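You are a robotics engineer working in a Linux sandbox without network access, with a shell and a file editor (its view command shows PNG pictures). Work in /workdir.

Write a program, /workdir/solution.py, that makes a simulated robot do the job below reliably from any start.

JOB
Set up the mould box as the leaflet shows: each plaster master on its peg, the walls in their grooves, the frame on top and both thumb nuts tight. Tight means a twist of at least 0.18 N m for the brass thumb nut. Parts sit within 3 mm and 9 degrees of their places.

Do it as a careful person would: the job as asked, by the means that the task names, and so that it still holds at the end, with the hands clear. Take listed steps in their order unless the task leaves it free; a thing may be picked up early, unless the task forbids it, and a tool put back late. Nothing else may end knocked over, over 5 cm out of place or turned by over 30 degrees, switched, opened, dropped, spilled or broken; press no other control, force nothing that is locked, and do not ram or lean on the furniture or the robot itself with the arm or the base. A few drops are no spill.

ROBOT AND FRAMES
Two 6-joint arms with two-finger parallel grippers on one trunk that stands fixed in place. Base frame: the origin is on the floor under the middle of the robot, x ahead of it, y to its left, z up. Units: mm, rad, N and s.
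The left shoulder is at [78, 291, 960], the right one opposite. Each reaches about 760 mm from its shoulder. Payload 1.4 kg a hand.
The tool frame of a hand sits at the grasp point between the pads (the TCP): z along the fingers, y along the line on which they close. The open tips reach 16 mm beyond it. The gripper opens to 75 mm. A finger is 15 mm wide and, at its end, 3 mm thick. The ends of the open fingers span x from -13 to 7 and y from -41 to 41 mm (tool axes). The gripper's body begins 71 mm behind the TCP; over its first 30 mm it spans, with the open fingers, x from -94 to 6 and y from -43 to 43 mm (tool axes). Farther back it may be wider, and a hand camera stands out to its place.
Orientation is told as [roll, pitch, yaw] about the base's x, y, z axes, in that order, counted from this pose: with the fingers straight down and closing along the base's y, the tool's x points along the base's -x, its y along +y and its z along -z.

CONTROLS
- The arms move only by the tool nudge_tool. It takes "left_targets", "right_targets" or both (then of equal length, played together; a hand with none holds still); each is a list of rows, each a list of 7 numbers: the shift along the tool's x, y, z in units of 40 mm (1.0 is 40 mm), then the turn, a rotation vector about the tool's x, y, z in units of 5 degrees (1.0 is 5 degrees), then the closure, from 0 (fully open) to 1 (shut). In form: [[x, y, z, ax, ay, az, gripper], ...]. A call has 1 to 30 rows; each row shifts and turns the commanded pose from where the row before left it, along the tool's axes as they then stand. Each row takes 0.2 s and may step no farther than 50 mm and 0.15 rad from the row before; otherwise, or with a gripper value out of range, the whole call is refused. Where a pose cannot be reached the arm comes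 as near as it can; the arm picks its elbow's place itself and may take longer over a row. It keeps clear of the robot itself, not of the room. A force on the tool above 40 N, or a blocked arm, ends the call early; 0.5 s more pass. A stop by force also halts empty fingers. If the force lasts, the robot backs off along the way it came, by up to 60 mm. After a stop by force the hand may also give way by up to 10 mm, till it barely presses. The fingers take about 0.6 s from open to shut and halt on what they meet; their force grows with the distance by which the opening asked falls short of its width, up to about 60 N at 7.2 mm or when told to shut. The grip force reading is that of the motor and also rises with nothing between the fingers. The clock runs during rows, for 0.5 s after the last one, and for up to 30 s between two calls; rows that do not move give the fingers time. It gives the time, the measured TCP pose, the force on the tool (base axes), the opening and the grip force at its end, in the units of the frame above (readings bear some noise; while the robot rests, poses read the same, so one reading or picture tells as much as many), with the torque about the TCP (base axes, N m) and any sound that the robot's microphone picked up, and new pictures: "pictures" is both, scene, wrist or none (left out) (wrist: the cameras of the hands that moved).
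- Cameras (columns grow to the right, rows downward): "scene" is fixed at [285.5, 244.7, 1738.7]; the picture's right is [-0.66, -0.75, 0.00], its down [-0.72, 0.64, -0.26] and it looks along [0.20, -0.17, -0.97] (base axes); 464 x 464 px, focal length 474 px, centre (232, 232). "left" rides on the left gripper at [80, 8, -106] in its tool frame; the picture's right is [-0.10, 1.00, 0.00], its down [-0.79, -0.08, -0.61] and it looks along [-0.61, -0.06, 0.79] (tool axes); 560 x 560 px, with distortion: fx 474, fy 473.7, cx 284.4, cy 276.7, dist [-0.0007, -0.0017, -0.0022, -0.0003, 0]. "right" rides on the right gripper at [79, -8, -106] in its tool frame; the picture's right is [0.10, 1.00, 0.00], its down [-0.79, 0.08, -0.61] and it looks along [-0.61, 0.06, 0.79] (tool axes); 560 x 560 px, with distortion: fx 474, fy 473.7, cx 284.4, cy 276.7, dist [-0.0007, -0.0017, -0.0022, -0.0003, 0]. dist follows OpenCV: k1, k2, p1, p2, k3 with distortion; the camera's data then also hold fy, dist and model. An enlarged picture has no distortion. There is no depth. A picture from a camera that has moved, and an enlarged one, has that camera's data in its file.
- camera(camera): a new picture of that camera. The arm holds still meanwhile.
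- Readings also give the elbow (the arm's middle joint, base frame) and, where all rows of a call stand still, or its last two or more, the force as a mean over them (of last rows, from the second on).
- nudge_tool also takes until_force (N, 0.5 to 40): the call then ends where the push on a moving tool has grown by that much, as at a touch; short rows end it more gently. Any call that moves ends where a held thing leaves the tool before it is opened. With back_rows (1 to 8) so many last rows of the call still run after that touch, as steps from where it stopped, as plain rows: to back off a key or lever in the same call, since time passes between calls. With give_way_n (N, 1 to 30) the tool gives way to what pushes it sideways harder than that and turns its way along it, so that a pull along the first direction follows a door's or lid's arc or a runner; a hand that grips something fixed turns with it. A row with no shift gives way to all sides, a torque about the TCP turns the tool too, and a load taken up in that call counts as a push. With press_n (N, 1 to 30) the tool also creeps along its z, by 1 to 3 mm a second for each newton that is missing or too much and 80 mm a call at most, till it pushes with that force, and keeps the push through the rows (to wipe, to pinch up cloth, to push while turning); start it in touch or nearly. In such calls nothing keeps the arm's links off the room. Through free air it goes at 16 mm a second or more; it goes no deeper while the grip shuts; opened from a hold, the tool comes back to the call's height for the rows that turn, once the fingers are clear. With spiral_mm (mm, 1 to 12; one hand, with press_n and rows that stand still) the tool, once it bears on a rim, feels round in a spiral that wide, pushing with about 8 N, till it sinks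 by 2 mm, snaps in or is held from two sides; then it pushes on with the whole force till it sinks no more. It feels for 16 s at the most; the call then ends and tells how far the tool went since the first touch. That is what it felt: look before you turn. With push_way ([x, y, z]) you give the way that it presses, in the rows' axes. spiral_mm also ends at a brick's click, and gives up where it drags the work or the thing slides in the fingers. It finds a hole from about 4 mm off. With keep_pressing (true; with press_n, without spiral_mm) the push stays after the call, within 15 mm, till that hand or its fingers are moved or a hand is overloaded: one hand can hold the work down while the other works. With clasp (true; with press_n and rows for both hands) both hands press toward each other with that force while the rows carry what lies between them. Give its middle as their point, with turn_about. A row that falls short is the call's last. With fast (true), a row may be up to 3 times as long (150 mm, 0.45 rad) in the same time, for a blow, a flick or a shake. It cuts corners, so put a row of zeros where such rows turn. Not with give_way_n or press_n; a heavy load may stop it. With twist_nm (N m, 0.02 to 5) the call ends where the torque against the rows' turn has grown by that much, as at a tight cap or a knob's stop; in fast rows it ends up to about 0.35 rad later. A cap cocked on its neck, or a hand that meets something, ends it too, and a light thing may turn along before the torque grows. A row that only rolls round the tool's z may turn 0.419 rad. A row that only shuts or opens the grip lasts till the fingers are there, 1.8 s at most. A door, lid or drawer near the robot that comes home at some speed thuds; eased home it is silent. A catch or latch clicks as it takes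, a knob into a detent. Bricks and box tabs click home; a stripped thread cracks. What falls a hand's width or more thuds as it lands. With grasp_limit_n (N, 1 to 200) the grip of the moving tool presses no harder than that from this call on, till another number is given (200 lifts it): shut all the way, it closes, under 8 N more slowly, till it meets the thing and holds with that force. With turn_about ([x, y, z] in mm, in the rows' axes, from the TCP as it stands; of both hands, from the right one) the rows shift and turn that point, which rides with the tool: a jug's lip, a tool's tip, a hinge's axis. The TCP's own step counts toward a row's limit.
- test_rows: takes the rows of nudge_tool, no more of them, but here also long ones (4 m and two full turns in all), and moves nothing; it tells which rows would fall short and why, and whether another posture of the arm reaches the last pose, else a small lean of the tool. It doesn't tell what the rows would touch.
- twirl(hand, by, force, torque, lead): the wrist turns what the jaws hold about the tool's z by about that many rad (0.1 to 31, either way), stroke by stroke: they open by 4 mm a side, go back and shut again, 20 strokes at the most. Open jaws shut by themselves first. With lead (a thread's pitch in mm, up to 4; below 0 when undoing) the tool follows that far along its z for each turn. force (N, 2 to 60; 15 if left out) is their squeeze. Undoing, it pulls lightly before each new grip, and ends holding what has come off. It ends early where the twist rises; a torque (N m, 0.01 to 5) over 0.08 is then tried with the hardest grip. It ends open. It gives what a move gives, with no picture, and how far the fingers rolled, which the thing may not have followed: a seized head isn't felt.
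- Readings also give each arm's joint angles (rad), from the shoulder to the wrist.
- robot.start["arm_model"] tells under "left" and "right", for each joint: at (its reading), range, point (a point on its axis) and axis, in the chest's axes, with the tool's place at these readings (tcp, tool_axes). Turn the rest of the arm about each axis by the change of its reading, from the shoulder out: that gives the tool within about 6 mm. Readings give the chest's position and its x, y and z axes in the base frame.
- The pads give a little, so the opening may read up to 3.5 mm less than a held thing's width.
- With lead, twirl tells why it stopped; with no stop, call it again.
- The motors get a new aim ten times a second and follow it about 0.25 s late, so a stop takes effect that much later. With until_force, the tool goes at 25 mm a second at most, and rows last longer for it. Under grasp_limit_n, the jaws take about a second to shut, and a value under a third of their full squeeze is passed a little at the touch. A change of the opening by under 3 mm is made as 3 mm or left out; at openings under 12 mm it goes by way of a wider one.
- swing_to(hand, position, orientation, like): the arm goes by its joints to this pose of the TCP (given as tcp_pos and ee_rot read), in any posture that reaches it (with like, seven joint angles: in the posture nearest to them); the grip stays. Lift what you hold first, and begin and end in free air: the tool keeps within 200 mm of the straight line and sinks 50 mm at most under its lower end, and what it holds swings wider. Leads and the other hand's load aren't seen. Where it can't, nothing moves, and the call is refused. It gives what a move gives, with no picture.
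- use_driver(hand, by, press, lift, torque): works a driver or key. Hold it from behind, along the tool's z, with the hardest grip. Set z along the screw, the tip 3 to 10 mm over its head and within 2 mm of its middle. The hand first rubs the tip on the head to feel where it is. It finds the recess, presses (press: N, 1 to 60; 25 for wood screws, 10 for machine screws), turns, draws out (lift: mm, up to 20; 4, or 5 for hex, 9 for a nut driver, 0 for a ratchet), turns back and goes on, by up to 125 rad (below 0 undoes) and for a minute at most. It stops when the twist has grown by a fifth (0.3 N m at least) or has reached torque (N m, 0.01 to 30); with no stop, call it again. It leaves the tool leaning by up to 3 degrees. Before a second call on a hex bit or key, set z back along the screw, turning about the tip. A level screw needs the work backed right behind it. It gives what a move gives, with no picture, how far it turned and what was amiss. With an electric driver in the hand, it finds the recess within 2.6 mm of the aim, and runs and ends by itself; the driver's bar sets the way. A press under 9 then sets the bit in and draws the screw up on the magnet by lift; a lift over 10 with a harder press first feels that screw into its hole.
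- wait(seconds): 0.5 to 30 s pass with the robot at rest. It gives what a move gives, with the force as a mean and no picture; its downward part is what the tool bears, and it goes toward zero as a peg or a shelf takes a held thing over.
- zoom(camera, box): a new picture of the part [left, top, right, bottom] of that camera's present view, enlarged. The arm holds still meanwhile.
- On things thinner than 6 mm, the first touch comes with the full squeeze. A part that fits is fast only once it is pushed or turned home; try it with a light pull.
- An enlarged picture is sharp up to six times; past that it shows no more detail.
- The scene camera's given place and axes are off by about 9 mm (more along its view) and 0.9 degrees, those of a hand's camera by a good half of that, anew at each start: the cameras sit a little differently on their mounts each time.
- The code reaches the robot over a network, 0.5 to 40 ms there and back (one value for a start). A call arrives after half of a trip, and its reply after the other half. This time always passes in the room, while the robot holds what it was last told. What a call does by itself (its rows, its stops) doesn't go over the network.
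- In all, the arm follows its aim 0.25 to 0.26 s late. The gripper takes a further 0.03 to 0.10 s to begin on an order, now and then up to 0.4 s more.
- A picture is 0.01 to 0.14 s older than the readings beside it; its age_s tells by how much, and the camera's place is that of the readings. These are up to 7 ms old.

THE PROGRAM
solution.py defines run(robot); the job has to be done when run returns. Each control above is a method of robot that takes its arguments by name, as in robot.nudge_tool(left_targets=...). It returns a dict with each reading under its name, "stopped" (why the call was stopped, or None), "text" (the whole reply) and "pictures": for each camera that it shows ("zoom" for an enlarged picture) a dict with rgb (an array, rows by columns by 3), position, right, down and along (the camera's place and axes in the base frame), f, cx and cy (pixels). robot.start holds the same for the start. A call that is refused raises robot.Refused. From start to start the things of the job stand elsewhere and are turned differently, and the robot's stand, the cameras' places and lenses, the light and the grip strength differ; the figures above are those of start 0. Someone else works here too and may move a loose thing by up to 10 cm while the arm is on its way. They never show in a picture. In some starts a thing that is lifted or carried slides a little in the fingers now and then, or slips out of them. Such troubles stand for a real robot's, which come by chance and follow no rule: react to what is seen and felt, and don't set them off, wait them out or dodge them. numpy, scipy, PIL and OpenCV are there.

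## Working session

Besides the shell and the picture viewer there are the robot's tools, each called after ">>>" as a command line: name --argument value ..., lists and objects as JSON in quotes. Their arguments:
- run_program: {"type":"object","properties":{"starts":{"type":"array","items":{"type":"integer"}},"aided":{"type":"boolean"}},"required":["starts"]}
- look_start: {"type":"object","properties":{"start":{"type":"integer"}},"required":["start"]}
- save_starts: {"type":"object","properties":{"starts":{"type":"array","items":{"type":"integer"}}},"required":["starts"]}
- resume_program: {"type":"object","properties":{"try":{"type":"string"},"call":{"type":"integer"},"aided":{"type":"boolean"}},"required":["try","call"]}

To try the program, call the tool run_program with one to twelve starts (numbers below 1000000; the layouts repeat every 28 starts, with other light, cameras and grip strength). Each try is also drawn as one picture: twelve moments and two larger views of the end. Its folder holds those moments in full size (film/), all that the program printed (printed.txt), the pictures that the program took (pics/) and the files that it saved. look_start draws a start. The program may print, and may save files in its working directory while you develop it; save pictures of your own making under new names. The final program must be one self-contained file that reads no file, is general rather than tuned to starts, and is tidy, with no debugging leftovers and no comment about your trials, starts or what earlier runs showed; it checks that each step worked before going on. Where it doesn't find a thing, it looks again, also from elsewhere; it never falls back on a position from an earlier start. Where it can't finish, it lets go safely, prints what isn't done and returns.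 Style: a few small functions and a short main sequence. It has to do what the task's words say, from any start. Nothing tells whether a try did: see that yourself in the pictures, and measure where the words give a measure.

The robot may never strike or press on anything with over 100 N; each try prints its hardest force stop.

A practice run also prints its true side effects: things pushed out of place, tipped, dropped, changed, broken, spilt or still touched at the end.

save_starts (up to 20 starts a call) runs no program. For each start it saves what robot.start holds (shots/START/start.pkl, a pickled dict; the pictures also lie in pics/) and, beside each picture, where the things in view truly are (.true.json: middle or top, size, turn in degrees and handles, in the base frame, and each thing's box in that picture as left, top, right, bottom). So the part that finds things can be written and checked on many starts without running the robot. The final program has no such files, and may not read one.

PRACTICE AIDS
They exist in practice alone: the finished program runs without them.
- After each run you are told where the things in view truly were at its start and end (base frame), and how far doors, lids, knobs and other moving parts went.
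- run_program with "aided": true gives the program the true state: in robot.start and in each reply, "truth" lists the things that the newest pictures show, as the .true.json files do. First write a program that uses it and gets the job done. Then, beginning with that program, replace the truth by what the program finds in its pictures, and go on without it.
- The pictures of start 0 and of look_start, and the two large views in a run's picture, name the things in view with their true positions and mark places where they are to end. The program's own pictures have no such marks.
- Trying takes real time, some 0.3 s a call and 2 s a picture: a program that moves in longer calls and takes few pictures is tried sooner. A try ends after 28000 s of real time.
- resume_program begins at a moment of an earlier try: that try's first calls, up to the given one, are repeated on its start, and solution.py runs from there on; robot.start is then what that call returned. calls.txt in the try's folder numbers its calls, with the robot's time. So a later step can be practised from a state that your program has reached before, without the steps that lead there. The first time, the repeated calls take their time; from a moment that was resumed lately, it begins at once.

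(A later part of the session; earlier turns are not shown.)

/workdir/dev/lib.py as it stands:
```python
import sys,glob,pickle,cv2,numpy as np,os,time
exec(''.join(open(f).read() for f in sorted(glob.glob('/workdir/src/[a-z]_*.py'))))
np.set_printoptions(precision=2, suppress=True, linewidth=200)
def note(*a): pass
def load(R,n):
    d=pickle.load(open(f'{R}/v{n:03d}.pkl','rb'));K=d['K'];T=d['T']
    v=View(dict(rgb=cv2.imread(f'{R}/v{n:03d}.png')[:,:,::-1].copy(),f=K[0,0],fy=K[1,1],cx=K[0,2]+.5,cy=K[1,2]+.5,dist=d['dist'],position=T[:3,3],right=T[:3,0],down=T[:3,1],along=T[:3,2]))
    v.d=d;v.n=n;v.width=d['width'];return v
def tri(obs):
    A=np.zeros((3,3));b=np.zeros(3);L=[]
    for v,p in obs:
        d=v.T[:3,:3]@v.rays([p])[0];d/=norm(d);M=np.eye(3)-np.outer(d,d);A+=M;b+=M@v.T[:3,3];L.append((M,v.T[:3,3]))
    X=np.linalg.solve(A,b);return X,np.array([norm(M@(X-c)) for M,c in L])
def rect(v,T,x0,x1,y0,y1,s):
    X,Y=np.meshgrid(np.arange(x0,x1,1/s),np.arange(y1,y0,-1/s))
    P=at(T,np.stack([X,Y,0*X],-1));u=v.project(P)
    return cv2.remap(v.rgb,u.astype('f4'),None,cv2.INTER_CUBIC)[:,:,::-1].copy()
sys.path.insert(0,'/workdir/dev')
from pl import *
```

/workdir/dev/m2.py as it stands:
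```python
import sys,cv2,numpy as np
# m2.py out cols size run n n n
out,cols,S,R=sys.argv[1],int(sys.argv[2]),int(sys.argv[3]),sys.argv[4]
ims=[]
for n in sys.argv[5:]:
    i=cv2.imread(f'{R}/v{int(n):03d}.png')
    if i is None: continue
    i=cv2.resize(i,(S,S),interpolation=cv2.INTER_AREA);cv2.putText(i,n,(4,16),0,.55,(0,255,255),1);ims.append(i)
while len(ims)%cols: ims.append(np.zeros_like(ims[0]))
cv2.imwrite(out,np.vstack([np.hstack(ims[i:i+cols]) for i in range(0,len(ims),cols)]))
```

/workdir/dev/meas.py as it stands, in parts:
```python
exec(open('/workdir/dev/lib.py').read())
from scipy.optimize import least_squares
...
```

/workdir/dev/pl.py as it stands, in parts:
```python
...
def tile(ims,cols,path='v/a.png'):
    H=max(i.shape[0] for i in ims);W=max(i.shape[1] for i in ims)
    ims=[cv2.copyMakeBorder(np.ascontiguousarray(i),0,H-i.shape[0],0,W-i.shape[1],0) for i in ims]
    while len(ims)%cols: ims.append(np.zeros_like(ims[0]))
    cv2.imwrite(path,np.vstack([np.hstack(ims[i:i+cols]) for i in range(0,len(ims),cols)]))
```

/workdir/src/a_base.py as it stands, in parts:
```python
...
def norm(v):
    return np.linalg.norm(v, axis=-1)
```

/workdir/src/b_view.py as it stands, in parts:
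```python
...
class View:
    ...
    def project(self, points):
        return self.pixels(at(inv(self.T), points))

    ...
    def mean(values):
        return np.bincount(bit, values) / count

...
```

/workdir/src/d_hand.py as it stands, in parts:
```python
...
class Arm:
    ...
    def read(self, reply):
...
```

>>> run_program --starts '[0,1,2,3,4,5,6,7,8,9,10,11]' --aided true

```text
start 0: the program ran to its end; ended at 51 s after 28 calls; force stops 0; side effects: none; picture: runs/011_start0/film.png
truly, at the start (base frame, mm): grooved mould plate middle [491.0, 125.0, 776.0], turned 0.0 degrees; wall block master middle [362.0, 300.0, 749.0], turned -133.0 degrees; double step master middle [347.0, 221.0, 751.0], turned -102.0 degrees; fluted column master middle [447.0, -43.0, 752.0], turned -168.0 degrees; floor square master middle [385.0, -92.0, 746.0], turned -52.0 degrees; long mould wall middle [581.0, 339.0, 767.0], turned -75.0 degrees; short mould wall middle [500.0, 318.0, 767.0], turned -75.0 degrees; long mould wall middle [540.0, 328.0, 767.0], turned -75.0 degrees; short mould wall middle [459.0, 307.0, 767.0], turned -75.0 degrees; clamping frame middle [510.0, -210.0, 757.0], turned -66.0 degrees; brass thumb nut middle [364.0, 26.0, 747.0], turned -3.0 degrees; brass thumb nut middle [513.0, -44.0, 747.0], turned 148.0 degrees; slotted parts holder middle [520.0, 323.0, 749.0], turned -75.0 degrees; ribbed parts rest middle [510.0, -210.0, 747.0], turned -66.0 degrees
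truly, at the end (base frame, mm): grooved mould plate middle [491.0, 125.0, 776.0], turned 0.0 degrees; wall block master middle [362.0, 300.0, 749.0], turned -133.0 degrees; double step master middle [347.0, 221.0, 751.0], turned -102.0 degrees; fluted column master middle [447.0, -43.0, 752.0], turned -168.0 degrees; floor square master middle [385.0, -92.0, 746.0], turned -52.0 degrees; long mould wall middle [581.0, 339.0, 767.0], turned -75.0 degrees; short mould wall middle [500.0, 318.0, 767.0], turned -75.0 degrees; long mould wall middle [540.0, 328.0, 767.0], turned -75.0 degrees; short mould wall middle [459.0, 307.0, 767.0], turned -75.0 degrees; clamping frame middle [510.0, -210.0, 757.0], turned -66.0 degrees; brass thumb nut middle [364.0, 26.0, 747.0], turned -3.0 degrees; brass thumb nut middle [513.0, -44.0, 747.0], turned 148.0 degrees; door middle [-100.0, 672.0, 999.0], turned to 0.0 degrees (shut 0.0, open 100.0); ribbed parts rest middle [510.0, -210.0, 747.0], turned -66.0 degrees; slotted parts holder middle [520.0, 323.0, 749.0], turned -75.0 degrees
truly, parts that move: door turns from 0 (shut) to 100 (open) degrees: 0 at the start, 0 to 0 on the way, 0 at the end

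start 1: the program ran to its end; ended at 51 s after 28 calls; force stops 0; side effects: none; picture: runs/011_start1/film.png
truly, at the start (base frame, mm): grooved mould plate middle [466.0, 107.0, 776.0], turned 113.0 degrees; wall block master middle [302.0, 154.0, 749.0], turned 63.0 degrees; double step master middle [321.0, 101.0, 751.0], turned 179.0 degrees; fluted column master middle [318.0, 52.0, 752.0], turned -61.0 degrees; floor square master middle [242.0, -154.0, 746.0], turned -71.0 degrees; long mould wall middle [448.0, 305.0, 767.0], turned -123.0 degrees; short mould wall middle [378.0, 351.0, 767.0], turned -123.0 degrees; long mould wall middle [413.0, 328.0, 767.0], turned -123.0 degrees; short mould wall middle [343.0, 374.0, 767.0], turned -123.0 degrees; clamping frame middle [426.0, -141.0, 757.0], turned -84.0 degrees; brass thumb nut middle [266.0, 4.0, 747.0], turned 116.0 degrees; brass thumb nut middle [321.0, -15.0, 747.0], turned -163.0 degrees; slotted parts holder middle [396.0, 339.0, 749.0], turned -123.0 degrees; ribbed parts rest middle [426.0, -141.0, 747.0], turned -84.0 degrees
truly, at the end (base frame, mm): grooved mould plate middle [466.0, 107.0, 776.0], turned 113.0 degrees; wall block master middle [302.0, 154.0, 749.0], turned 63.0 degrees; double step master middle [321.0, 101.0, 751.0], turned 179.0 degrees; fluted column master middle [318.0, 52.0, 752.0], turned -61.0 degrees; floor square master middle [242.0, -154.0, 746.0], turned -71.0 degrees; long mould wall middle [448.0, 305.0, 767.0], turned -123.0 degrees; short mould wall middle [378.0, 351.0, 767.0], turned -123.0 degrees; long mould wall middle [413.0, 328.0, 767.0], turned -123.0 degrees; short mould wall middle [343.0, 374.0, 767.0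], turned -123.0 degrees; clamping frame middle [426.0, -141.0, 757.0], turned -84.0 degrees; brass thumb nut middle [266.0, 4.0, 747.0], turned 116.0 degrees; brass thumb nut middle [321.0, -15.0, 747.0], turned -163.0 degrees; slotted parts holder middle [396.0, 339.0, 749.0], turned -123.0 degrees; ribbed parts rest middle [426.0, -141.0, 747.0], turned -84.0 degrees

start 2: the program ran to its end; ended at 53 s after 28 calls; force stops 0; side effects: none; picture: runs/011_start2/film.png
truly, at the start (base frame, mm): grooved mould plate middle [557.0, 92.0, 776.0], turned -79.0 degrees; wall block master middle [683.0, 126.0, 749.0], turned 45.0 degrees; double step master middle [724.0, 362.0, 751.0], turned -51.0 degrees; fluted column master middle [413.0, 196.0, 752.0], turned 174.0 degrees; floor square master middle [382.0, 119.0, 746.0], turned 131.0 degrees; long mould wall middle [596.0, 360.0, 767.0], turned -72.0 degrees; short mould wall middle [517.0, 334.0, 767.0], turned -72.0 degrees; long mould wall middle [556.0, 347.0, 767.0], turned -72.0 degrees; short mould wall middle [477.0, 321.0, 767.0], turned -72.0 degrees; clamping frame middle [559.0, -189.0, 757.0], turned -84.0 degrees; brass thumb nut middle [403.0, -48.0, 747.0], turned 37.0 degrees; brass thumb nut middle [442.0, 120.0, 747.0], turned 175.0 degrees; ribbed parts rest middle [559.0, -189.0, 747.0], turned -84.0 degrees; door middle [-100.0, 672.0, 999.0], turned to 0.0 degrees (shut 0.0, open 100.0); slotted parts holder middle [537.0, 341.0, 749.0], turned -72.0 degrees
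truly, at the end (base frame, mm): grooved mould plate middle [557.0, 92.0, 776.0], turned -79.0 degrees; wall block master middle [683.0, 126.0, 749.0], turned 45.0 degrees; double step master middle [724.0, 362.0, 751.0], turned -51.0 degrees; fluted column master middle [413.0, 196.0, 752.0], turned 174.0 degrees; floor square master middle [382.0, 119.0, 746.0], turned 131.0 degrees; long mould wall middle [596.0, 360.0, 767.0], turned -72.0 degrees; short mould wall middle [517.0, 334.0, 767.0], turned -72.0 degrees; long mould wall middle [556.0, 347.0, 767.0], turned -72.0 degrees; short mould wall middle [477.0, 321.0, 767.0], turned -72.0 degrees; clamping frame middle [559.0, -189.0, 757.0], turned -84.0 degrees; brass thumb nut middle [403.0, -48.0, 747.0], turned 37.0 degrees; brass thumb nut middle [442.0, 120.0, 747.0], turned 175.0 degrees; door middle [-100.0, 672.0, 999.0], turned to 0.0 degrees (shut 0.0, open 100.0); slotted parts holder middle [537.0, 341.0, 749.0], turned -72.0 degrees; ribbed parts rest middle [559.0, -189.0, 747.0], turned -84.0 degrees
truly, parts that move: door turns from 0 (shut) to 100 (open) degrees: 0 at the start, 0 to 0 on the way, 0 at the end

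start 3: the program ran to its end; ended at 52 s after 28 calls; force stops 0; side effects: none; picture: runs/011_start3/film.png
truly, at the start (base frame, mm): grooved mould plate middle [443.0, 191.0, 776.0], turned 80.0 degrees; wall block master middle [295.0, 494.0, 749.0], turned 9.0 degrees; double step master middle [255.0, 376.0, 751.0], turned -101.0 degrees; fluted column master middle [296.0, 314.0, 752.0], turned -6.0 degrees; floor square master middle [257.0, 131.0, 746.0], turned -66.0 degrees; long mould wall middle [488.0, 380.0, 767.0], turned -118.0 degrees; short mould wall middle [414.0, 420.0, 767.0], turned -118.0 degrees; long mould wall middle [451.0, 400.0, 767.0], turned -118.0 degrees; short mould wall middle [377.0, 439.0, 767.0], turned -118.0 degrees; clamping frame middle [430.0, -34.0, 757.0], turned -108.0 degrees; brass thumb nut middle [236.0, -36.0, 747.0], turned -171.0 degrees; brass thumb nut middle [315.0, 69.0, 747.0], turned 88.0 degrees; slotted parts holder middle [432.0, 410.0, 749.0], turned -118.0 degrees; ribbed parts rest middle [430.0, -34.0, 747.0], turned -108.0 degrees
truly, at the end (base frame, mm): grooved mould plate middle [443.0, 191.0, 776.0], turned 80.0 degrees; wall block master middle [295.0, 494.0, 749.0], turned 9.0 degrees; double step master middle [255.0, 376.0, 751.0], turned -101.0 degrees; fluted column master middle [296.0, 314.0, 752.0], turned -6.0 degrees; floor square master middle [257.0, 131.0, 746.0], turned -66.0 degrees; long mould wall middle [488.0, 380.0, 767.0], turned -118.0 degrees; short mould wall middle [414.0, 420.0, 767.0], turned -118.0 degrees; long mould wall middle [451.0, 400.0, 767.0], turned -118.0 degrees; short mould wall middle [377.0, 439.0, 767.0], turned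 -118.0 degrees; clamping frame middle [430.0, -34.0, 757.0], turned -108.0 degrees; brass thumb nut middle [236.0, -36.0, 747.0], turned -171.0 degrees; brass thumb nut middle [315.0, 69.0, 747.0], turned 88.0 degrees; slotted parts holder middle [432.0, 410.0, 749.0], turned -118.0 degrees

start 4: the program ran to its end; ended at 50 s after 28 calls; force stops 0; side effects: none; picture: runs/011_start4/film.png
truly, at the start (base frame, mm): grooved mould plate middle [426.0, 85.0, 776.0], turned -14.0 degrees; wall block master middle [331.0, 336.0, 749.0], turned 160.0 degrees; double step master middle [272.0, 16.0, 751.0], turned -112.0 degrees; fluted column master middle [351.0, -137.0, 752.0], turned -20.0 degrees; floor square master middle [281.0, -125.0, 746.0], turned -48.0 degrees; long mould wall middle [545.0, 350.0, 767.0], turned -97.0 degrees; short mould wall middle [462.0, 361.0, 767.0], turned -97.0 degrees; long mould wall middle [503.0, 355.0, 767.0], turned -97.0 degrees; short mould wall middle [420.0, 366.0, 767.0], turned -97.0 degrees; clamping frame middle [486.0, -147.0, 757.0], turned -94.0 degrees; brass thumb nut middle [412.0, 246.0, 747.0], turned -91.0 degrees; brass thumb nut middle [273.0, 87.0, 747.0], turned -107.0 degrees; ribbed parts rest middle [486.0, -147.0, 747.0], turned -94.0 degrees; slotted parts holder middle [482.0, 358.0, 749.0], turned -97.0 degrees; leaflet middle [755.0, 86.0, 873.0], turned -83.0 degrees
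truly, at the end (base frame, mm): grooved mould plate middle [426.0, 85.0, 776.0], turned -14.0 degrees; wall block master middle [331.0, 336.0, 749.0], turned 160.0 degrees; double step master middle [272.0, 16.0, 751.0], turned -112.0 degrees; fluted column master middle [351.0, -137.0, 752.0], turned -20.0 degrees; floor square master middle [281.0, -125.0, 746.0], turned -48.0 degrees; long mould wall middle [545.0, 350.0, 767.0], turned -97.0 degrees; short mould wall middle [462.0, 361.0, 767.0], turned -97.0 degrees; long mould wall middle [503.0, 355.0, 767.0], turned -97.0 degrees; short mould wall middle [420.0, 366.0, 767.0], turned -97.0 degrees; clamping frame middle [486.0, -147.0, 757.0], turned -94.0 degrees; brass thumb nut middle [412.0, 246.0, 747.0], turned -91.0 degrees; brass thumb nut middle [273.0, 87.0, 747.0], turned -107.0 degrees; slotted parts holder middle [482.0, 358.0, 749.0], turned -97.0 degrees; ribbed parts rest middle [486.0, -147.0, 747.0], turned -94.0 degrees

start 5: the program ran to its end; ended at 51 s after 28 calls; force stops 0; side effects: none; picture: runs/011_start5/film.png
truly, at the start (base frame, mm): grooved mould plate middle [467.0, 130.0, 776.0], turned 127.0 degrees; wall block master middle [349.0, 303.0, 749.0], turned -139.0 degrees; double step master middle [326.0, 199.0, 751.0], turned -101.0 degrees; fluted column master middle [307.0, -159.0, 752.0], turned 91.0 degrees; floor square master middle [351.0, -178.0, 746.0], turned -49.0 degrees; long mould wall middle [541.0, 356.0, 767.0], turned -89.0 degrees; short mould wall middle [457.0, 355.0, 767.0], turned -89.0 degrees; long mould wall middle [499.0, 356.0, 767.0], turned -89.0 degrees; short mould wall middle [415.0, 355.0, 767.0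], turned -89.0 degrees; clamping frame middle [494.0, -130.0, 757.0], turned -83.0 degrees; brass thumb nut middle [582.0, -208.0, 747.0], turned 87.0 degrees; brass thumb nut middle [255.0, -155.0, 747.0], turned 114.0 degrees; ribbed parts rest middle [494.0, -130.0, 747.0], turned -83.0 degrees; slotted parts holder middle [478.0, 356.0, 749.0], turned -89.0 degrees
truly, at the end (base frame, mm): grooved mould plate middle [467.0, 130.0, 776.0], turned 127.0 degrees; wall block master middle [349.0, 303.0, 749.0], turned -139.0 degrees; double step master middle [326.0, 199.0, 751.0], turned -101.0 degrees; fluted column master middle [307.0, -159.0, 752.0], turned 91.0 degrees; floor square master middle [351.0, -178.0, 746.0], turned -49.0 degrees; long mould wall middle [541.0, 356.0, 767.0], turned -89.0 degrees; short mould wall middle [457.0, 355.0, 767.0], turned -89.0 degrees; long mould wall middle [499.0, 356.0, 767.0], turned -89.0 degrees; short mould wall middle [415.0, 355.0, 767.0], turned -89.0 degrees; clamping frame middle [494.0, -130.0, 757.0], turned -83.0 degrees; brass thumb nut middle [582.0, -208.0, 747.0], turned 87.0 degrees; brass thumb nut middle [255.0, -155.0, 747.0], turned 114.0 degrees; slotted parts holder middle [478.0, 356.0, 749.0], turned -89.0 degrees; ribbed parts rest middle [494.0, -130.0, 747.0], turned -83.0 degrees

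start 6: the program ran to its end; ended at 52 s after 28 calls; force stops 0; side effects: panel door lever is still touched; picture: runs/011_start6/film.png
truly, at the start (base frame, mm): grooved mould plate middle [525.0, 28.0, 776.0], turned -92.0 degrees; wall block master middle [737.0, 250.0, 749.0], turned 149.0 degrees; double step master middle [451.0, 269.0, 751.0], turned 92.0 degrees; fluted column master middle [376.0, -52.0, 752.0], turned -73.0 degrees; floor square master middle [412.0, -328.0, 746.0], turned -100.0 degrees; long mould wall middle [642.0, 247.0, 767.0], turned -92.0 degrees; short mould wall middle [558.0, 250.0, 767.0], turned -92.0 degrees; long mould wall middle [600.0, 249.0, 767.0], turned -92.0 degrees; short mould wall middle [516.0, 251.0, 767.0], turned -92.0 degrees; clamping frame middle [624.0, -260.0, 757.0], turned -86.0 degrees; brass thumb nut middle [460.0, -199.0, 747.0], turned 10.0 degrees; brass thumb nut middle [413.0, 91.0, 747.0], turned -36.0 degrees; door lever middle [189.0, 622.0, 1021.0], turned to -0.0 degrees (shut 0.0, open 40.0); door middle [-100.0, 622.0, 999.0], turned to 0.0 degrees (shut 0.0, open 100.0); ribbed parts rest middle [624.0, -260.0, 747.0], turned -86.0 degrees; slotted parts holder middle [579.0, 249.0, 749.0], turned -92.0 degrees
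truly, at the end (base frame, mm): grooved mould plate middle [525.0, 28.0, 776.0], turned -92.0 degrees; wall block master middle [737.0, 250.0, 749.0], turned 149.0 degrees; double step master middle [451.0, 269.0, 751.0], turned 92.0 degrees; fluted column master middle [376.0, -52.0, 752.0], turned -73.0 degrees; floor square master middle [412.0, -328.0, 746.0], turned -100.0 degrees; long mould wall middle [642.0, 247.0, 767.0], turned -92.0 degrees; short mould wall middle [558.0, 250.0, 767.0], turned -92.0 degrees; long mould wall middle [600.0, 249.0, 767.0], turned -92.0 degrees; short mould wall middle [516.0, 251.0, 767.0], turned -92.0 degrees; clamping frame middle [624.0, -260.0, 757.0], turned -86.0 degrees; brass thumb nut middle [460.0, -199.0, 747.0], turned 10.0 degrees; brass thumb nut middle [413.0, 91.0, 747.0], turned -36.0 degrees; door lever middle [189.0, 622.0, 1021.0], turned to -0.0 degrees (shut 0.0, open 40.0); door middle [-100.0, 622.0, 999.0], turned to -0.0 degrees (shut 0.0, open 100.0)
truly, parts that move: door lever turns from 0 (shut) to 40 (open) degrees: -0 at the start, -0 to -0 on the way, -0 at the end; door turns from 0 (shut) to 100 (open) degrees: 0 at the start, 0 to 0 on the way, -0 at the end

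start 7: the program ran to its end; ended at 52 s after 28 calls; force stops 0; side effects: none; picture: runs/011_start7/film.png
truly, at the start (base frame, mm): grooved mould plate middle [552.0, 127.0, 776.0], turned -76.0 degrees; wall block master middle [463.0, 336.0, 749.0], turned 120.0 degrees; double step master middle [352.0, 437.0, 751.0], turned 45.0 degrees; fluted column master middle [487.0, -41.0, 752.0], turned -2.0 degrees; floor square master middle [459.0, -125.0, 746.0], turned -55.0 degrees; long mould wall middle [665.0, 364.0, 767.0], turned -88.0 degrees; short mould wall middle [581.0, 362.0, 767.0], turned -88.0 degrees; long mould wall middle [623.0, 363.0, 767.0], turned -88.0 degrees; short mould wall middle [539.0, 361.0, 767.0], turned -88.0 degrees; clamping frame middle [574.0, -170.0, 757.0], turned -90.0 degrees; brass thumb nut middle [396.0, -79.0, 747.0], turned 57.0 degrees; brass thumb nut middle [407.0, 205.0, 747.0], turned -50.0 degrees; ribbed parts rest middle [574.0, -170.0, 747.0], turned -90.0 degrees; door middle [-100.0, 722.0, 999.0], turned to 0.0 degrees (shut 0.0, open 100.0)
truly, at the end (base frame, mm): grooved mould plate middle [552.0, 127.0, 776.0], turned -76.0 degrees; wall block master middle [463.0, 336.0, 749.0], turned 120.0 degrees; double step master middle [352.0, 437.0, 751.0], turned 45.0 degrees; fluted column master middle [487.0, -41.0, 752.0], turned -2.0 degrees; floor square master middle [459.0, -125.0, 746.0], turned -55.0 degrees; long mould wall middle [665.0, 364.0, 767.0], turned -88.0 degrees; short mould wall middle [581.0, 362.0, 767.0], turned -88.0 degrees; long mould wall middle [623.0, 363.0, 767.0], turned -88.0 degrees; short mould wall middle [539.0, 361.0, 767.0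], turned -88.0 degrees; clamping frame middle [574.0, -170.0, 757.0], turned -90.0 degrees; brass thumb nut middle [396.0, -79.0, 747.0], turned 57.0 degrees; brass thumb nut middle [407.0, 205.0, 747.0], turned -50.0 degrees; door middle [-100.0, 722.0, 999.0], turned to 0.0 degrees (shut 0.0, open 100.0); ribbed parts rest middle [574.0, -170.0, 747.0], turned -90.0 degrees
truly, parts that move: door turns from 0 (shut) to 100 (open) degrees: 0 at the start, 0 to 0 on the way, 0 at the end

start 8: the program ran to its end; ended at 52 s after 28 calls; force stops 0; side effects: none; picture: runs/011_start8/film.png
truly, at the start (base frame, mm): grooved mould plate middle [596.0, 51.0, 776.0], turned 87.0 degrees; wall block master middle [486.0, 443.0, 749.0], turned 145.0 degrees; double step master middle [351.0, 72.0, 751.0], turned 167.0 degrees; fluted column master middle [484.0, 148.0, 752.0], turned 73.0 degrees; floor square master middle [512.0, 208.0, 746.0], turned 10.0 degrees; long mould wall middle [609.0, 302.0, 767.0], turned -114.0 degrees; short mould wall middle [532.0, 336.0, 767.0], turned -114.0 degrees; long mould wall middle [571.0, 319.0, 767.0], turned -114.0 degrees; short mould wall middle [494.0, 353.0, 767.0], turned -114.0 degrees; clamping frame middle [599.0, -170.0, 757.0], turned -84.0 degrees; brass thumb nut middle [465.0, 100.0, 747.0], turned -165.0 degrees; brass thumb nut middle [350.0, -221.0, 747.0], turned 70.0 degrees; ribbed parts rest middle [599.0, -170.0, 747.0], turned -84.0 degrees; door middle [-100.0, 672.0, 999.0], turned to 0.0 degrees (shut 0.0, open 100.0); slotted parts holder middle [551.0, 328.0, 749.0], turned -114.0 degrees
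truly, at the end (base frame, mm): grooved mould plate middle [596.0, 51.0, 776.0], turned 87.0 degrees; wall block master middle [486.0, 443.0, 749.0], turned 145.0 degrees; double step master middle [351.0, 72.0, 751.0], turned 167.0 degrees; fluted column master middle [484.0, 148.0, 752.0], turned 73.0 degrees; floor square master middle [512.0, 208.0, 746.0], turned 10.0 degrees; long mould wall middle [609.0, 302.0, 767.0], turned -114.0 degrees; short mould wall middle [532.0, 336.0, 767.0], turned -114.0 degrees; long mould wall middle [571.0, 319.0, 767.0], turned -114.0 degrees; short mould wall middle [494.0, 353.0, 767.0], turned -114.0 degrees; clamping frame middle [599.0, -170.0, 757.0], turned -84.0 degrees; brass thumb nut middle [465.0, 100.0, 747.0], turned -165.0 degrees; brass thumb nut middle [350.0, -221.0, 747.0], turned 70.0 degrees; door middle [-100.0, 672.0, 999.0], turned to 0.0 degrees (shut 0.0, open 100.0)
truly, parts that move: door turns from 0 (shut) to 100 (open) degrees: 0 at the start, 0 to 0 on the way, 0 at the end

start 9: the program ran to its end; ended at 52 s after 28 calls; force stops 0; side effects: none; picture: runs/011_start9/film.png
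truly, at the start (base frame, mm): grooved mould plate middle [450.0, 55.0, 776.0], turned -83.0 degrees; wall block master middle [639.0, 401.0, 749.0], turned 15.0 degrees; double step master middle [385.0, 208.0, 751.0], turned 58.0 degrees; fluted column master middle [328.0, -189.0, 752.0], turned -76.0 degrees; floor square master middle [301.0, 80.0, 746.0], turned 165.0 degrees; long mould wall middle [604.0, 230.0, 767.0], turned -102.0 degrees; short mould wall middle [522.0, 247.0, 767.0], turned -102.0 degrees; long mould wall middle [563.0, 239.0, 767.0], turned -102.0 degrees; short mould wall middle [481.0, 256.0, 767.0], turned -102.0 degrees; clamping frame middle [553.0, -190.0, 757.0], turned -79.0 degrees; brass thumb nut middle [375.0, -156.0, 747.0], turned 93.0 degrees; brass thumb nut middle [458.0, -269.0, 747.0], turned 95.0 degrees; ribbed parts rest middle [553.0, -190.0, 747.0], turned -79.0 degrees; slotted parts holder middle [542.0, 243.0, 749.0], turned -102.0 degrees
truly, at the end (base frame, mm): grooved mould plate middle [450.0, 55.0, 776.0], turned -83.0 degrees; wall block master middle [639.0, 401.0, 749.0], turned 15.0 degrees; double step master middle [385.0, 208.0, 751.0], turned 58.0 degrees; fluted column master middle [328.0, -189.0, 752.0], turned -76.0 degrees; floor square master middle [301.0, 80.0, 746.0], turned 165.0 degrees; long mould wall middle [604.0, 230.0, 767.0], turned -102.0 degrees; short mould wall middle [522.0, 247.0, 767.0], turned -102.0 degrees; long mould wall middle [563.0, 239.0, 767.0], turned -102.0 degrees; short mould wall middle [481.0, 256.0, 767.0], turned -102.0 degrees; clamping frame middle [553.0, -190.0, 757.0], turned -79.0 degrees; brass thumb nut middle [375.0, -156.0, 747.0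], turned 93.0 degrees; brass thumb nut middle [458.0, -269.0, 747.0], turned 95.0 degrees; door middle [-150.0, 672.0, 999.0], turned to 0.0 degrees (shut 0.0, open 100.0); ribbed parts rest middle [553.0, -190.0, 747.0], turned -79.0 degrees
truly, parts that move: door turns from 0 (shut) to 100 (open) degrees: 0 at the start, 0 to 0 on the way, 0 at the end

start 10: the program ran to its end; ended at 51 s after 28 calls; force stops 0; side effects: none; picture: runs/011_start10/film.png
truly, at the start (base frame, mm): grooved mould plate middle [366.0, 143.0, 776.0], turned -146.0 degrees; wall block master middle [309.0, 325.0, 749.0], turned 121.0 degrees; double step master middle [364.0, 350.0, 751.0], turned 161.0 degrees; fluted column master middle [566.0, 110.0, 752.0], turned 65.0 degrees; floor square master middle [555.0, 49.0, 746.0], turned 152.0 degrees; long mould wall middle [550.0, 346.0, 767.0], turned -94.0 degrees; short mould wall middle [466.0, 351.0, 767.0], turned -94.0 degrees; long mould wall middle [508.0, 349.0, 767.0], turned -94.0 degrees; short mould wall middle [424.0, 354.0, 767.0], turned -94.0 degrees; clamping frame middle [488.0, -96.0, 757.0], turned -87.0 degrees; brass thumb nut middle [517.0, 204.0, 747.0], turned 96.0 degrees; brass thumb nut middle [396.0, -50.0, 747.0], turned 178.0 degrees; slotted parts holder middle [487.0, 350.0, 749.0], turned -94.0 degrees; ribbed parts rest middle [488.0, -96.0, 747.0], turned -87.0 degrees; leaflet middle [721.0, 73.0, 873.0], turned -91.0 degrees
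truly, at the end (base frame, mm): grooved mould plate middle [366.0, 143.0, 776.0], turned -146.0 degrees; wall block master middle [309.0, 325.0, 749.0], turned 121.0 degrees; double step master middle [364.0, 350.0, 751.0], turned 161.0 degrees; fluted column master middle [566.0, 110.0, 752.0], turned 65.0 degrees; floor square master middle [555.0, 49.0, 746.0], turned 152.0 degrees; long mould wall middle [550.0, 346.0, 767.0], turned -94.0 degrees; short mould wall middle [466.0, 351.0, 767.0], turned -94.0 degrees; long mould wall middle [508.0, 349.0, 767.0], turned -94.0 degrees; short mould wall middle [424.0, 354.0, 767.0], turned -94.0 degrees; clamping frame middle [488.0, -96.0, 757.0], turned -87.0 degrees; brass thumb nut middle [517.0, 204.0, 747.0], turned 96.0 degrees; brass thumb nut middle [396.0, -50.0, 747.0], turned 178.0 degrees; slotted parts holder middle [487.0, 350.0, 749.0], turned -94.0 degrees; ribbed parts rest middle [488.0, -96.0, 747.0], turned -87.0 degrees

start 11: the program ran to its end; ended at 52 s after 28 calls; force stops 0; side effects: none; picture: runs/011_start11/film.png
truly, at the start (base frame, mm): grooved mould plate middle [516.0, 152.0, 776.0], turned -96.0 degrees; wall block master middle [621.0, 461.0, 749.0], turned 64.0 degrees; double step master middle [621.0, 277.0, 751.0], turned 35.0 degrees; fluted column master middle [443.0, 298.0, 752.0], turned -18.0 degrees; floor square master middle [668.0, 141.0, 746.0], turned 164.0 degrees; long mould wall middle [539.0, 410.0, 767.0], turned -89.0 degrees; short mould wall middle [455.0, 409.0, 767.0], turned -89.0 degrees; long mould wall middle [497.0, 410.0, 767.0], turned -89.0 degrees; short mould wall middle [413.0, 408.0, 767.0], turned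 -89.0 degrees; clamping frame middle [648.0, -81.0, 757.0], turned -92.0 degrees; brass thumb nut middle [381.0, 179.0, 747.0], turned 136.0 degrees; brass thumb nut middle [415.0, -121.0, 747.0], turned 3.0 degrees; door middle [-100.0, 772.0, 999.0], turned to 0.0 degrees (shut 0.0, open 100.0); slotted parts holder middle [476.0, 409.0, 749.0], turned -89.0 degrees; ribbed parts rest middle [648.0, -81.0, 747.0], turned -92.0 degrees
truly, at the end (base frame, mm): grooved mould plate middle [516.0, 152.0, 776.0], turned -96.0 degrees; wall block master middle [621.0, 461.0, 749.0], turned 64.0 degrees; double step master middle [621.0, 277.0, 751.0], turned 35.0 degrees; fluted column master middle [443.0, 298.0, 752.0], turned -18.0 degrees; floor square master middle [668.0, 141.0, 746.0], turned 164.0 degrees; long mould wall middle [539.0, 410.0, 767.0], turned -89.0 degrees; short mould wall middle [455.0, 409.0, 767.0], turned -89.0 degrees; long mould wall middle [497.0, 410.0, 767.0], turned -89.0 degrees; short mould wall middle [413.0, 408.0, 767.0], turned -89.0 degrees; clamping frame middle [648.0, -81.0, 757.0], turned -92.0 degrees; brass thumb nut middle [381.0, 179.0, 747.0], turned 136.0 degrees; brass thumb nut middle [415.0, -121.0, 747.0], turned 3.0 degrees; slotted parts holder middle [476.0, 409.0, 749.0], turned -89.0 degrees; door middle [-100.0, 772.0, 999.0], turned to 0.0 degrees (shut 0.0, open 100.0)
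truly, parts that move: door turns from 0 (shut) to 100 (open) degrees: 0 at the start, 0 to 0 on the way, 0 at the end
```

```bash
cd /workdir && grep -h -E "NOGRID|STOP|TEXT" runs/011_start*/log.txt | cut -c1-200 | head; grep -h error runs/011_start*/log.txt | cut -c1-160; cat runs/011_start6/log.txt | grep VIEW | cut -c1-150; cat > /tmp/t1.py <<'E'
exec(open('/workdir/dev/lib.py').read())
ims=[]
for s in range(12):
    f=f'runs/011_start{s}/v015.png'
    if os.path.exists(f):
        im=cv2.resize(cv2.imread(f),(400,400),interpolation=cv2.INTER_AREA);cv2.putText(im,str(s),(3,15),0,.5,(0,255,255));ims.append(im)
print(len(ims));tile(ims,3)
E
python3 /tmp/t1.py
```

```text
[15|26] error [  4.78  -7.47   3.38  14.01   8.09 -38.59] [-9.7  12.98  4.37  1.24 -0.2  -0.63] [5.2  0.46 1.97]
[28|51] error [ -8.95  -7.06  -3.09 -20.06 -32.33 -13.04] [-17.89  13.47   3.12  -2.47   5.36  -0.69] [ 8.83 -9.81 -2.13]
[15|26] error [  1.22  -2.44   8.25  15.94  12.11 -26.22] [-10.47  12.44   5.09   4.    -4.9    0.11] [  1.4  -11.88   2.32]
[28|51] error [  7.11  -2.71   6.31  42.69  17.93 -41.28] [-3.39 18.86  0.51  2.5  -0.51  0.46] [  2.19 -14.44  -1.88]
[15|26] error [-5.01  0.49  4.07  3.06 -4.7   2.71] [-13.41  15.42   4.61  -4.26  -2.45   2.34] [ 2.91 -4.45  1.38]
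[28|51] error [  2.78  -3.18  -4.72 -43.66   3.37  12.71] [-25.3   14.48  -0.14   0.42  -4.07   2.47] [  3.79 -10.34   2.77]
[15|28] error [  2.06  -4.78  12.47   7.13   3.16 103.3 ] [-10.08  19.64   1.47   0.11  -1.01   5.94] [ 0.75 -7.33 -4.47]
[28|52] error [ -0.05   2.83 -13.79  46.46  32.14  41.71] [-4.06 20.25  1.38  1.48 -1.12 -0.83] [ -2.5  -13.04   3.15]
[15|28] error [  2.9   -1.21   2.63   9.85  -5.28 -47.83] [-10.89  13.38   2.37   0.24  -0.68   1.32] [ 8.82 -5.07  2.8 ]
[28|52] error [  7.26 -11.     1.   -25.38  26.19  37.68] [-18.89  13.67   3.18  -3.35   5.19   0.72] [ -2.49 -10.49   0.58]
[15|28] error [ -3.19  -6.7   10.13 -30.73  -0.1   15.69] [-20.24  15.94   4.45   3.87   4.28   3.38] [ 5.82 -3.27 -2.5 ]
[28|52] error [ 3.26  2.62  3.61 -8.74 29.66  5.8 ] [-15.72  18.81  -1.21  -4.84  -2.74   6.86] [ 8.19 -3.51  1.57]
[15|25] error [-14.87   1.9   -8.81 -51.12 -39.95 -30.66] [-28.97  15.19   0.17   0.14  -3.82  -0.5 ] [ 1.49 -9.92  2.52]
[28|50] error [-0.37 -6.14  6.01 -7.15 -7.34  2.14] [-15.09  14.38   4.12   4.43   1.78   1.81] [-10.57   3.86   0.14]
[15|26] error [ -4.5    2.63  14.05  58.26 -11.91 -10.95] [ 0.88 15.9   2.07 -2.98  4.86  3.06] [  1.37 -11.25  -1.46]
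[28|51] error [ 3.49 -5.61 -0.35 48.25 -7.31  4.14] [-2.9  14.46  0.18  3.06  5.02 -0.41] [-10.62  -5.43  -1.45]
[15|27] error [ 0.54 -3.99 15.81 -0.44 -9.94 56.17] [-11.76  15.51   3.1   -3.43  -3.18   6.19] [ -1.53 -12.92   0.72]
[28|52] error [ -5.66  -9.64   6.81 -30.78 -13.73 -14.06] [-18.6   14.56  -1.62   1.91   3.23   4.25] [-7.21 -9.03 -1.57]
[15|28] error [  9.57  -3.62  12.08 -14.95  41.48  67.95] [-14.21  15.43   2.08  -3.1   -4.3    5.78] [  1.12 -16.26  -1.1 ]
[28|52] error [ 14.17 -13.32   6.12  57.83  34.4  -50.89] [ 2.13 19.24  4.3   6.   -4.81 -4.42] [-0.91 -4.1  -0.17]
[15|27] error [ -3.63  -4.16  22.94 -38.57 -11.66  37.76] [-18.97  15.94   2.77  -1.12   3.87   5.53] [ -6.25 -19.44  -2.58]
[28|52] error [  7.71 -13.02   0.43 -34.78  24.07   0.23] [-21.18  15.45   0.46   3.6    3.83   2.05] [-8.97  0.38 -0.77]
[15|27] error [-10.18   0.17 -11.16 -74.62 -33.47 -17.86] [-33.95  15.61  -0.29  -1.09  -1.88  -1.92] [-0.43  2.55  1.25]
[28|52] error [ -3.4   -4.37  -1.77  10.12  -8.33 -14.33] [-11.3   15.05   3.83  -5.17   0.96  -0.76] [  1.08 -13.96  -0.62]
[0|0] left VIEW 0 grid (636, 0.9) innov [-11.88   5.45  -7.88] [-1.08 -0.24  3.17] at tcp [-11.03   7.72  -7.37]
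[1|1] right VIEW 1 grid (981, 0.87) innov [-8.06  6.87 -9.68] [ 1.39 -1.95  0.56] at tcp [-4.45 10.33 -6.62]
[5|8] left VIEW 2 grid (890, 0.86) innov [-3.55 -1.9  -1.42] [ 1.02 -0.92 -0.2 ] at tcp [-1.93 -0.22 -0.83]
[7|13] left VIEW 3 grid (676, 0.87) innov [-6.33  3.37  5.01] [ 1.39 -0.95  0.14] at tcp [-4.41  5.96  2.87]
[9|16] left VIEW 4 grid (747, 0.86) innov [0.25 1.05 2.54] [-0.12  1.31 -0.11] at tcp [-2.12  0.67  0.79]
[11|19] left VIEW 5 grid (788, 0.97) innov [-1.08  1.43 -0.26] [-0.84 -0.23  0.15] at tcp [-0.74  0.29 -0.17]
[13|23] left VIEW 6 grid (840, 0.96) innov [ 1.3  -1.98 -0.16] [ 0.08 -1.51 -0.27] at tcp [ 4.48 -1.97  0.62]
[15|27] left VIEW 7 grid (623, 0.86) innov [-3.85 -0.34  1.93] [-0.04  0.8   0.1 ] at tcp [-5.31 -0.28  0.83]
[18|33] right VIEW 8 grid (1060, 0.9) innov [-1.01 -0.29 -0.29] [0.11 0.09 0.07] at tcp [-1.21  0.01 -0.32]
[20|37] right VIEW 9 grid (930, 0.94) innov [-0.63 -2.12  0.73] [-0.15  0.67 -0.01] at tcp [-1.87 -2.4   0.64]
[22|41] right VIEW 10 grid (857, 0.84) innov [ 1.69 -1.48 -0.07] [-0.09  0.13  0.08] at tcp [ 1.39 -1.52 -0.34]
[24|44] right VIEW 11 grid (706, 0.91) innov [-1.66 -1.12 -0.18] [ 0.59 -0.21 -0.15] at tcp [-1.36 -0.36 -0.03]
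[26|48] right VIEW 12 grid (920, 0.94) innov [-0.25  0.53  0.04] [-0.3  -0.66  0.23] at tcp [1.31 0.05 0.72]
[28|52] right VIEW 13 grid (662, 0.87) innov [-1.59  0.54  0.07] [ 0.07  0.08 -0.13] at tcp [-1.73  0.49 -0.04]
0Traceback (most recent call last):
  File "/tmp/t1.py", line 7, in <module>
    print(len(ims));tile(ims,3)
                    ~~~~^^^^^^^
  File "/workdir/dev/pl.py", line 17, in tile
    H=max(i.shape[0] for i in ims);W=max(i.shape[1] for i in ims)
ValueError: max() iterable argument is empty
```

View /workdir/v/a.png

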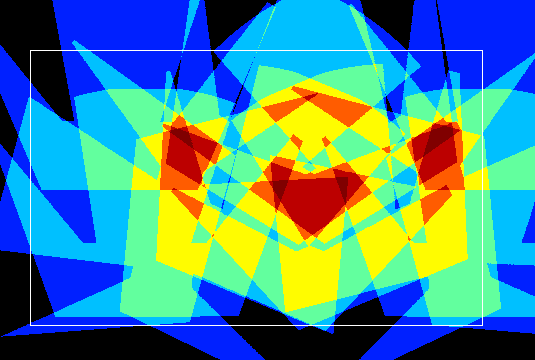

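```bash
cd /workdir && cat > /tmp/t1.py <<'E'
exec(open('/workdir/dev/lib.py').read())
m=np.zeros((560,560),'u1');cv2.fillPoly(m,[np.array([(0,380),(130,180),(185,180),(150,410),(390,410),(380,180),(440,180),(560,360),(560,560),(0,560)])],1)
X,Y=np.meshgrid(np.arange(900,100,-2),np.arange(660,-500,-2),indexing='ij');P=np.stack([X,Y,0*X+750],-1)
ims=[]
for s in map(int,sys.argv[1:]):
    A=np.zeros(X.shape+(3,));W=np.zeros(X.shape)
    for n in range(2,14):
        v=load(f'runs/011_start{s}',n);u=v.project(P).astype('f4');ok=cv2.remap(1-m,u,None,0)>0
        w=ok*(300/norm(P-v.T[:3,3]))**14;A+=w[...,None]*cv2.remap(v.rgb,u,None,1);W+=w
    im=(A/(W[...,None]+1e-12)).astype('u1')[:,:,::-1].copy();cv2.putText(im,str(s),(3,15),0,.5,(0,255,255));ims.append(im)
tile(ims,2)
E
python3 /tmp/t1.py 1 2 3 6 8 11; python3 dev/m2.py v/b.png 4 330 runs/011_start6 2 3 4 5 6 7 8 9 10 11 12 13
```

```text
(no output)
```

View /workdir/v/a.png

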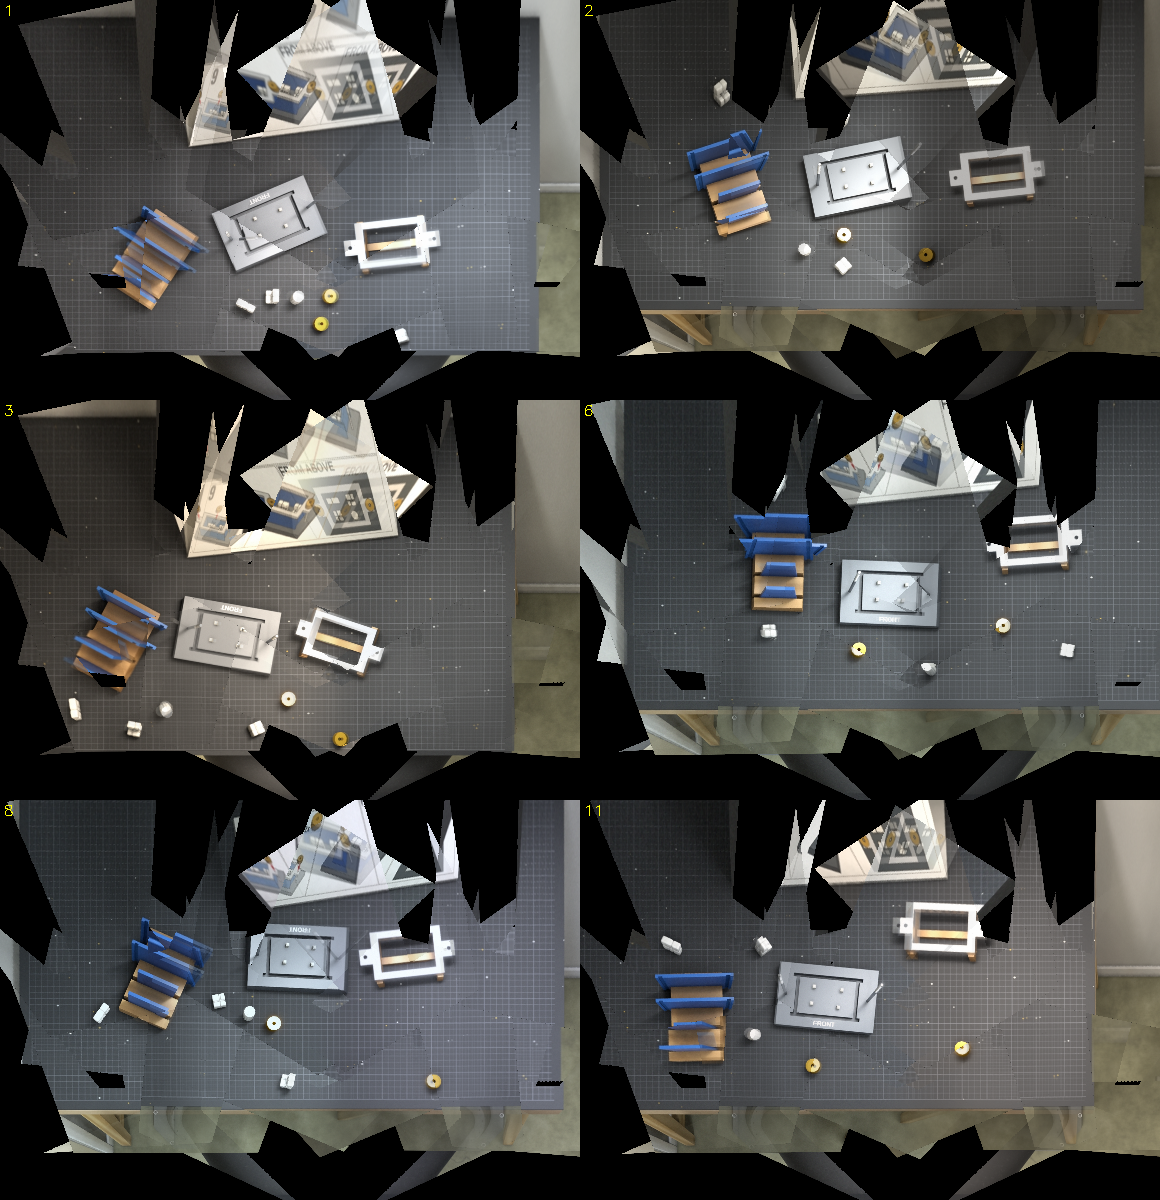

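View /workdir/v/b.png

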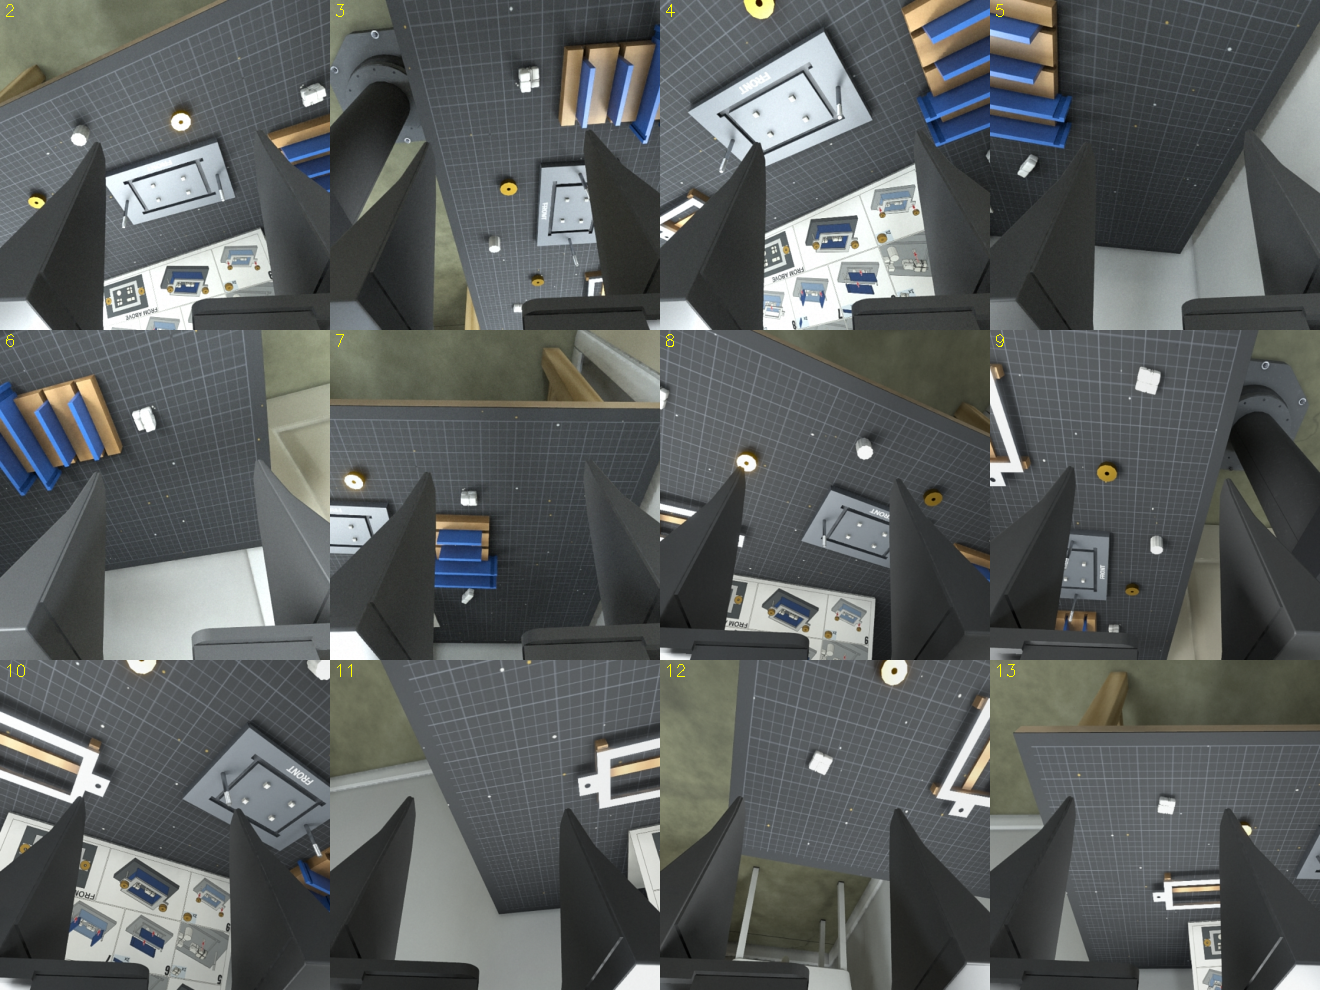

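```bash
cd /workdir && cat > /tmp/t1.py <<'E'
exec(open('/workdir/dev/lib.py').read())
ims=[]
for s,r in ((0,range(8,14)),(0,range(2,8)),(3,range(8,14)),(11,range(2,8))):
    m=np.mean([np.log(load(f'runs/011_start{s}',n).rgb.mean(2)+10.) for n in r],0)
    ims.append(cv2.cvtColor(((m-3.3)*170).clip(0,255).astype('u1'),cv2.COLOR_GRAY2BGR)[150:])
tile(ims,2)
a=[cv2.resize(((load('data/r10',n).rgb[170:500,:,::-1]/255.)**.6*330-40).clip(0,255).astype('u1'),None,fx=2,fy=2,interpolation=cv2.INTER_CUBIC) for n in (34,38)]
tile(a,1,'v/b.png')
E
python3 /tmp/t1.py
```

```text
(no output)
```

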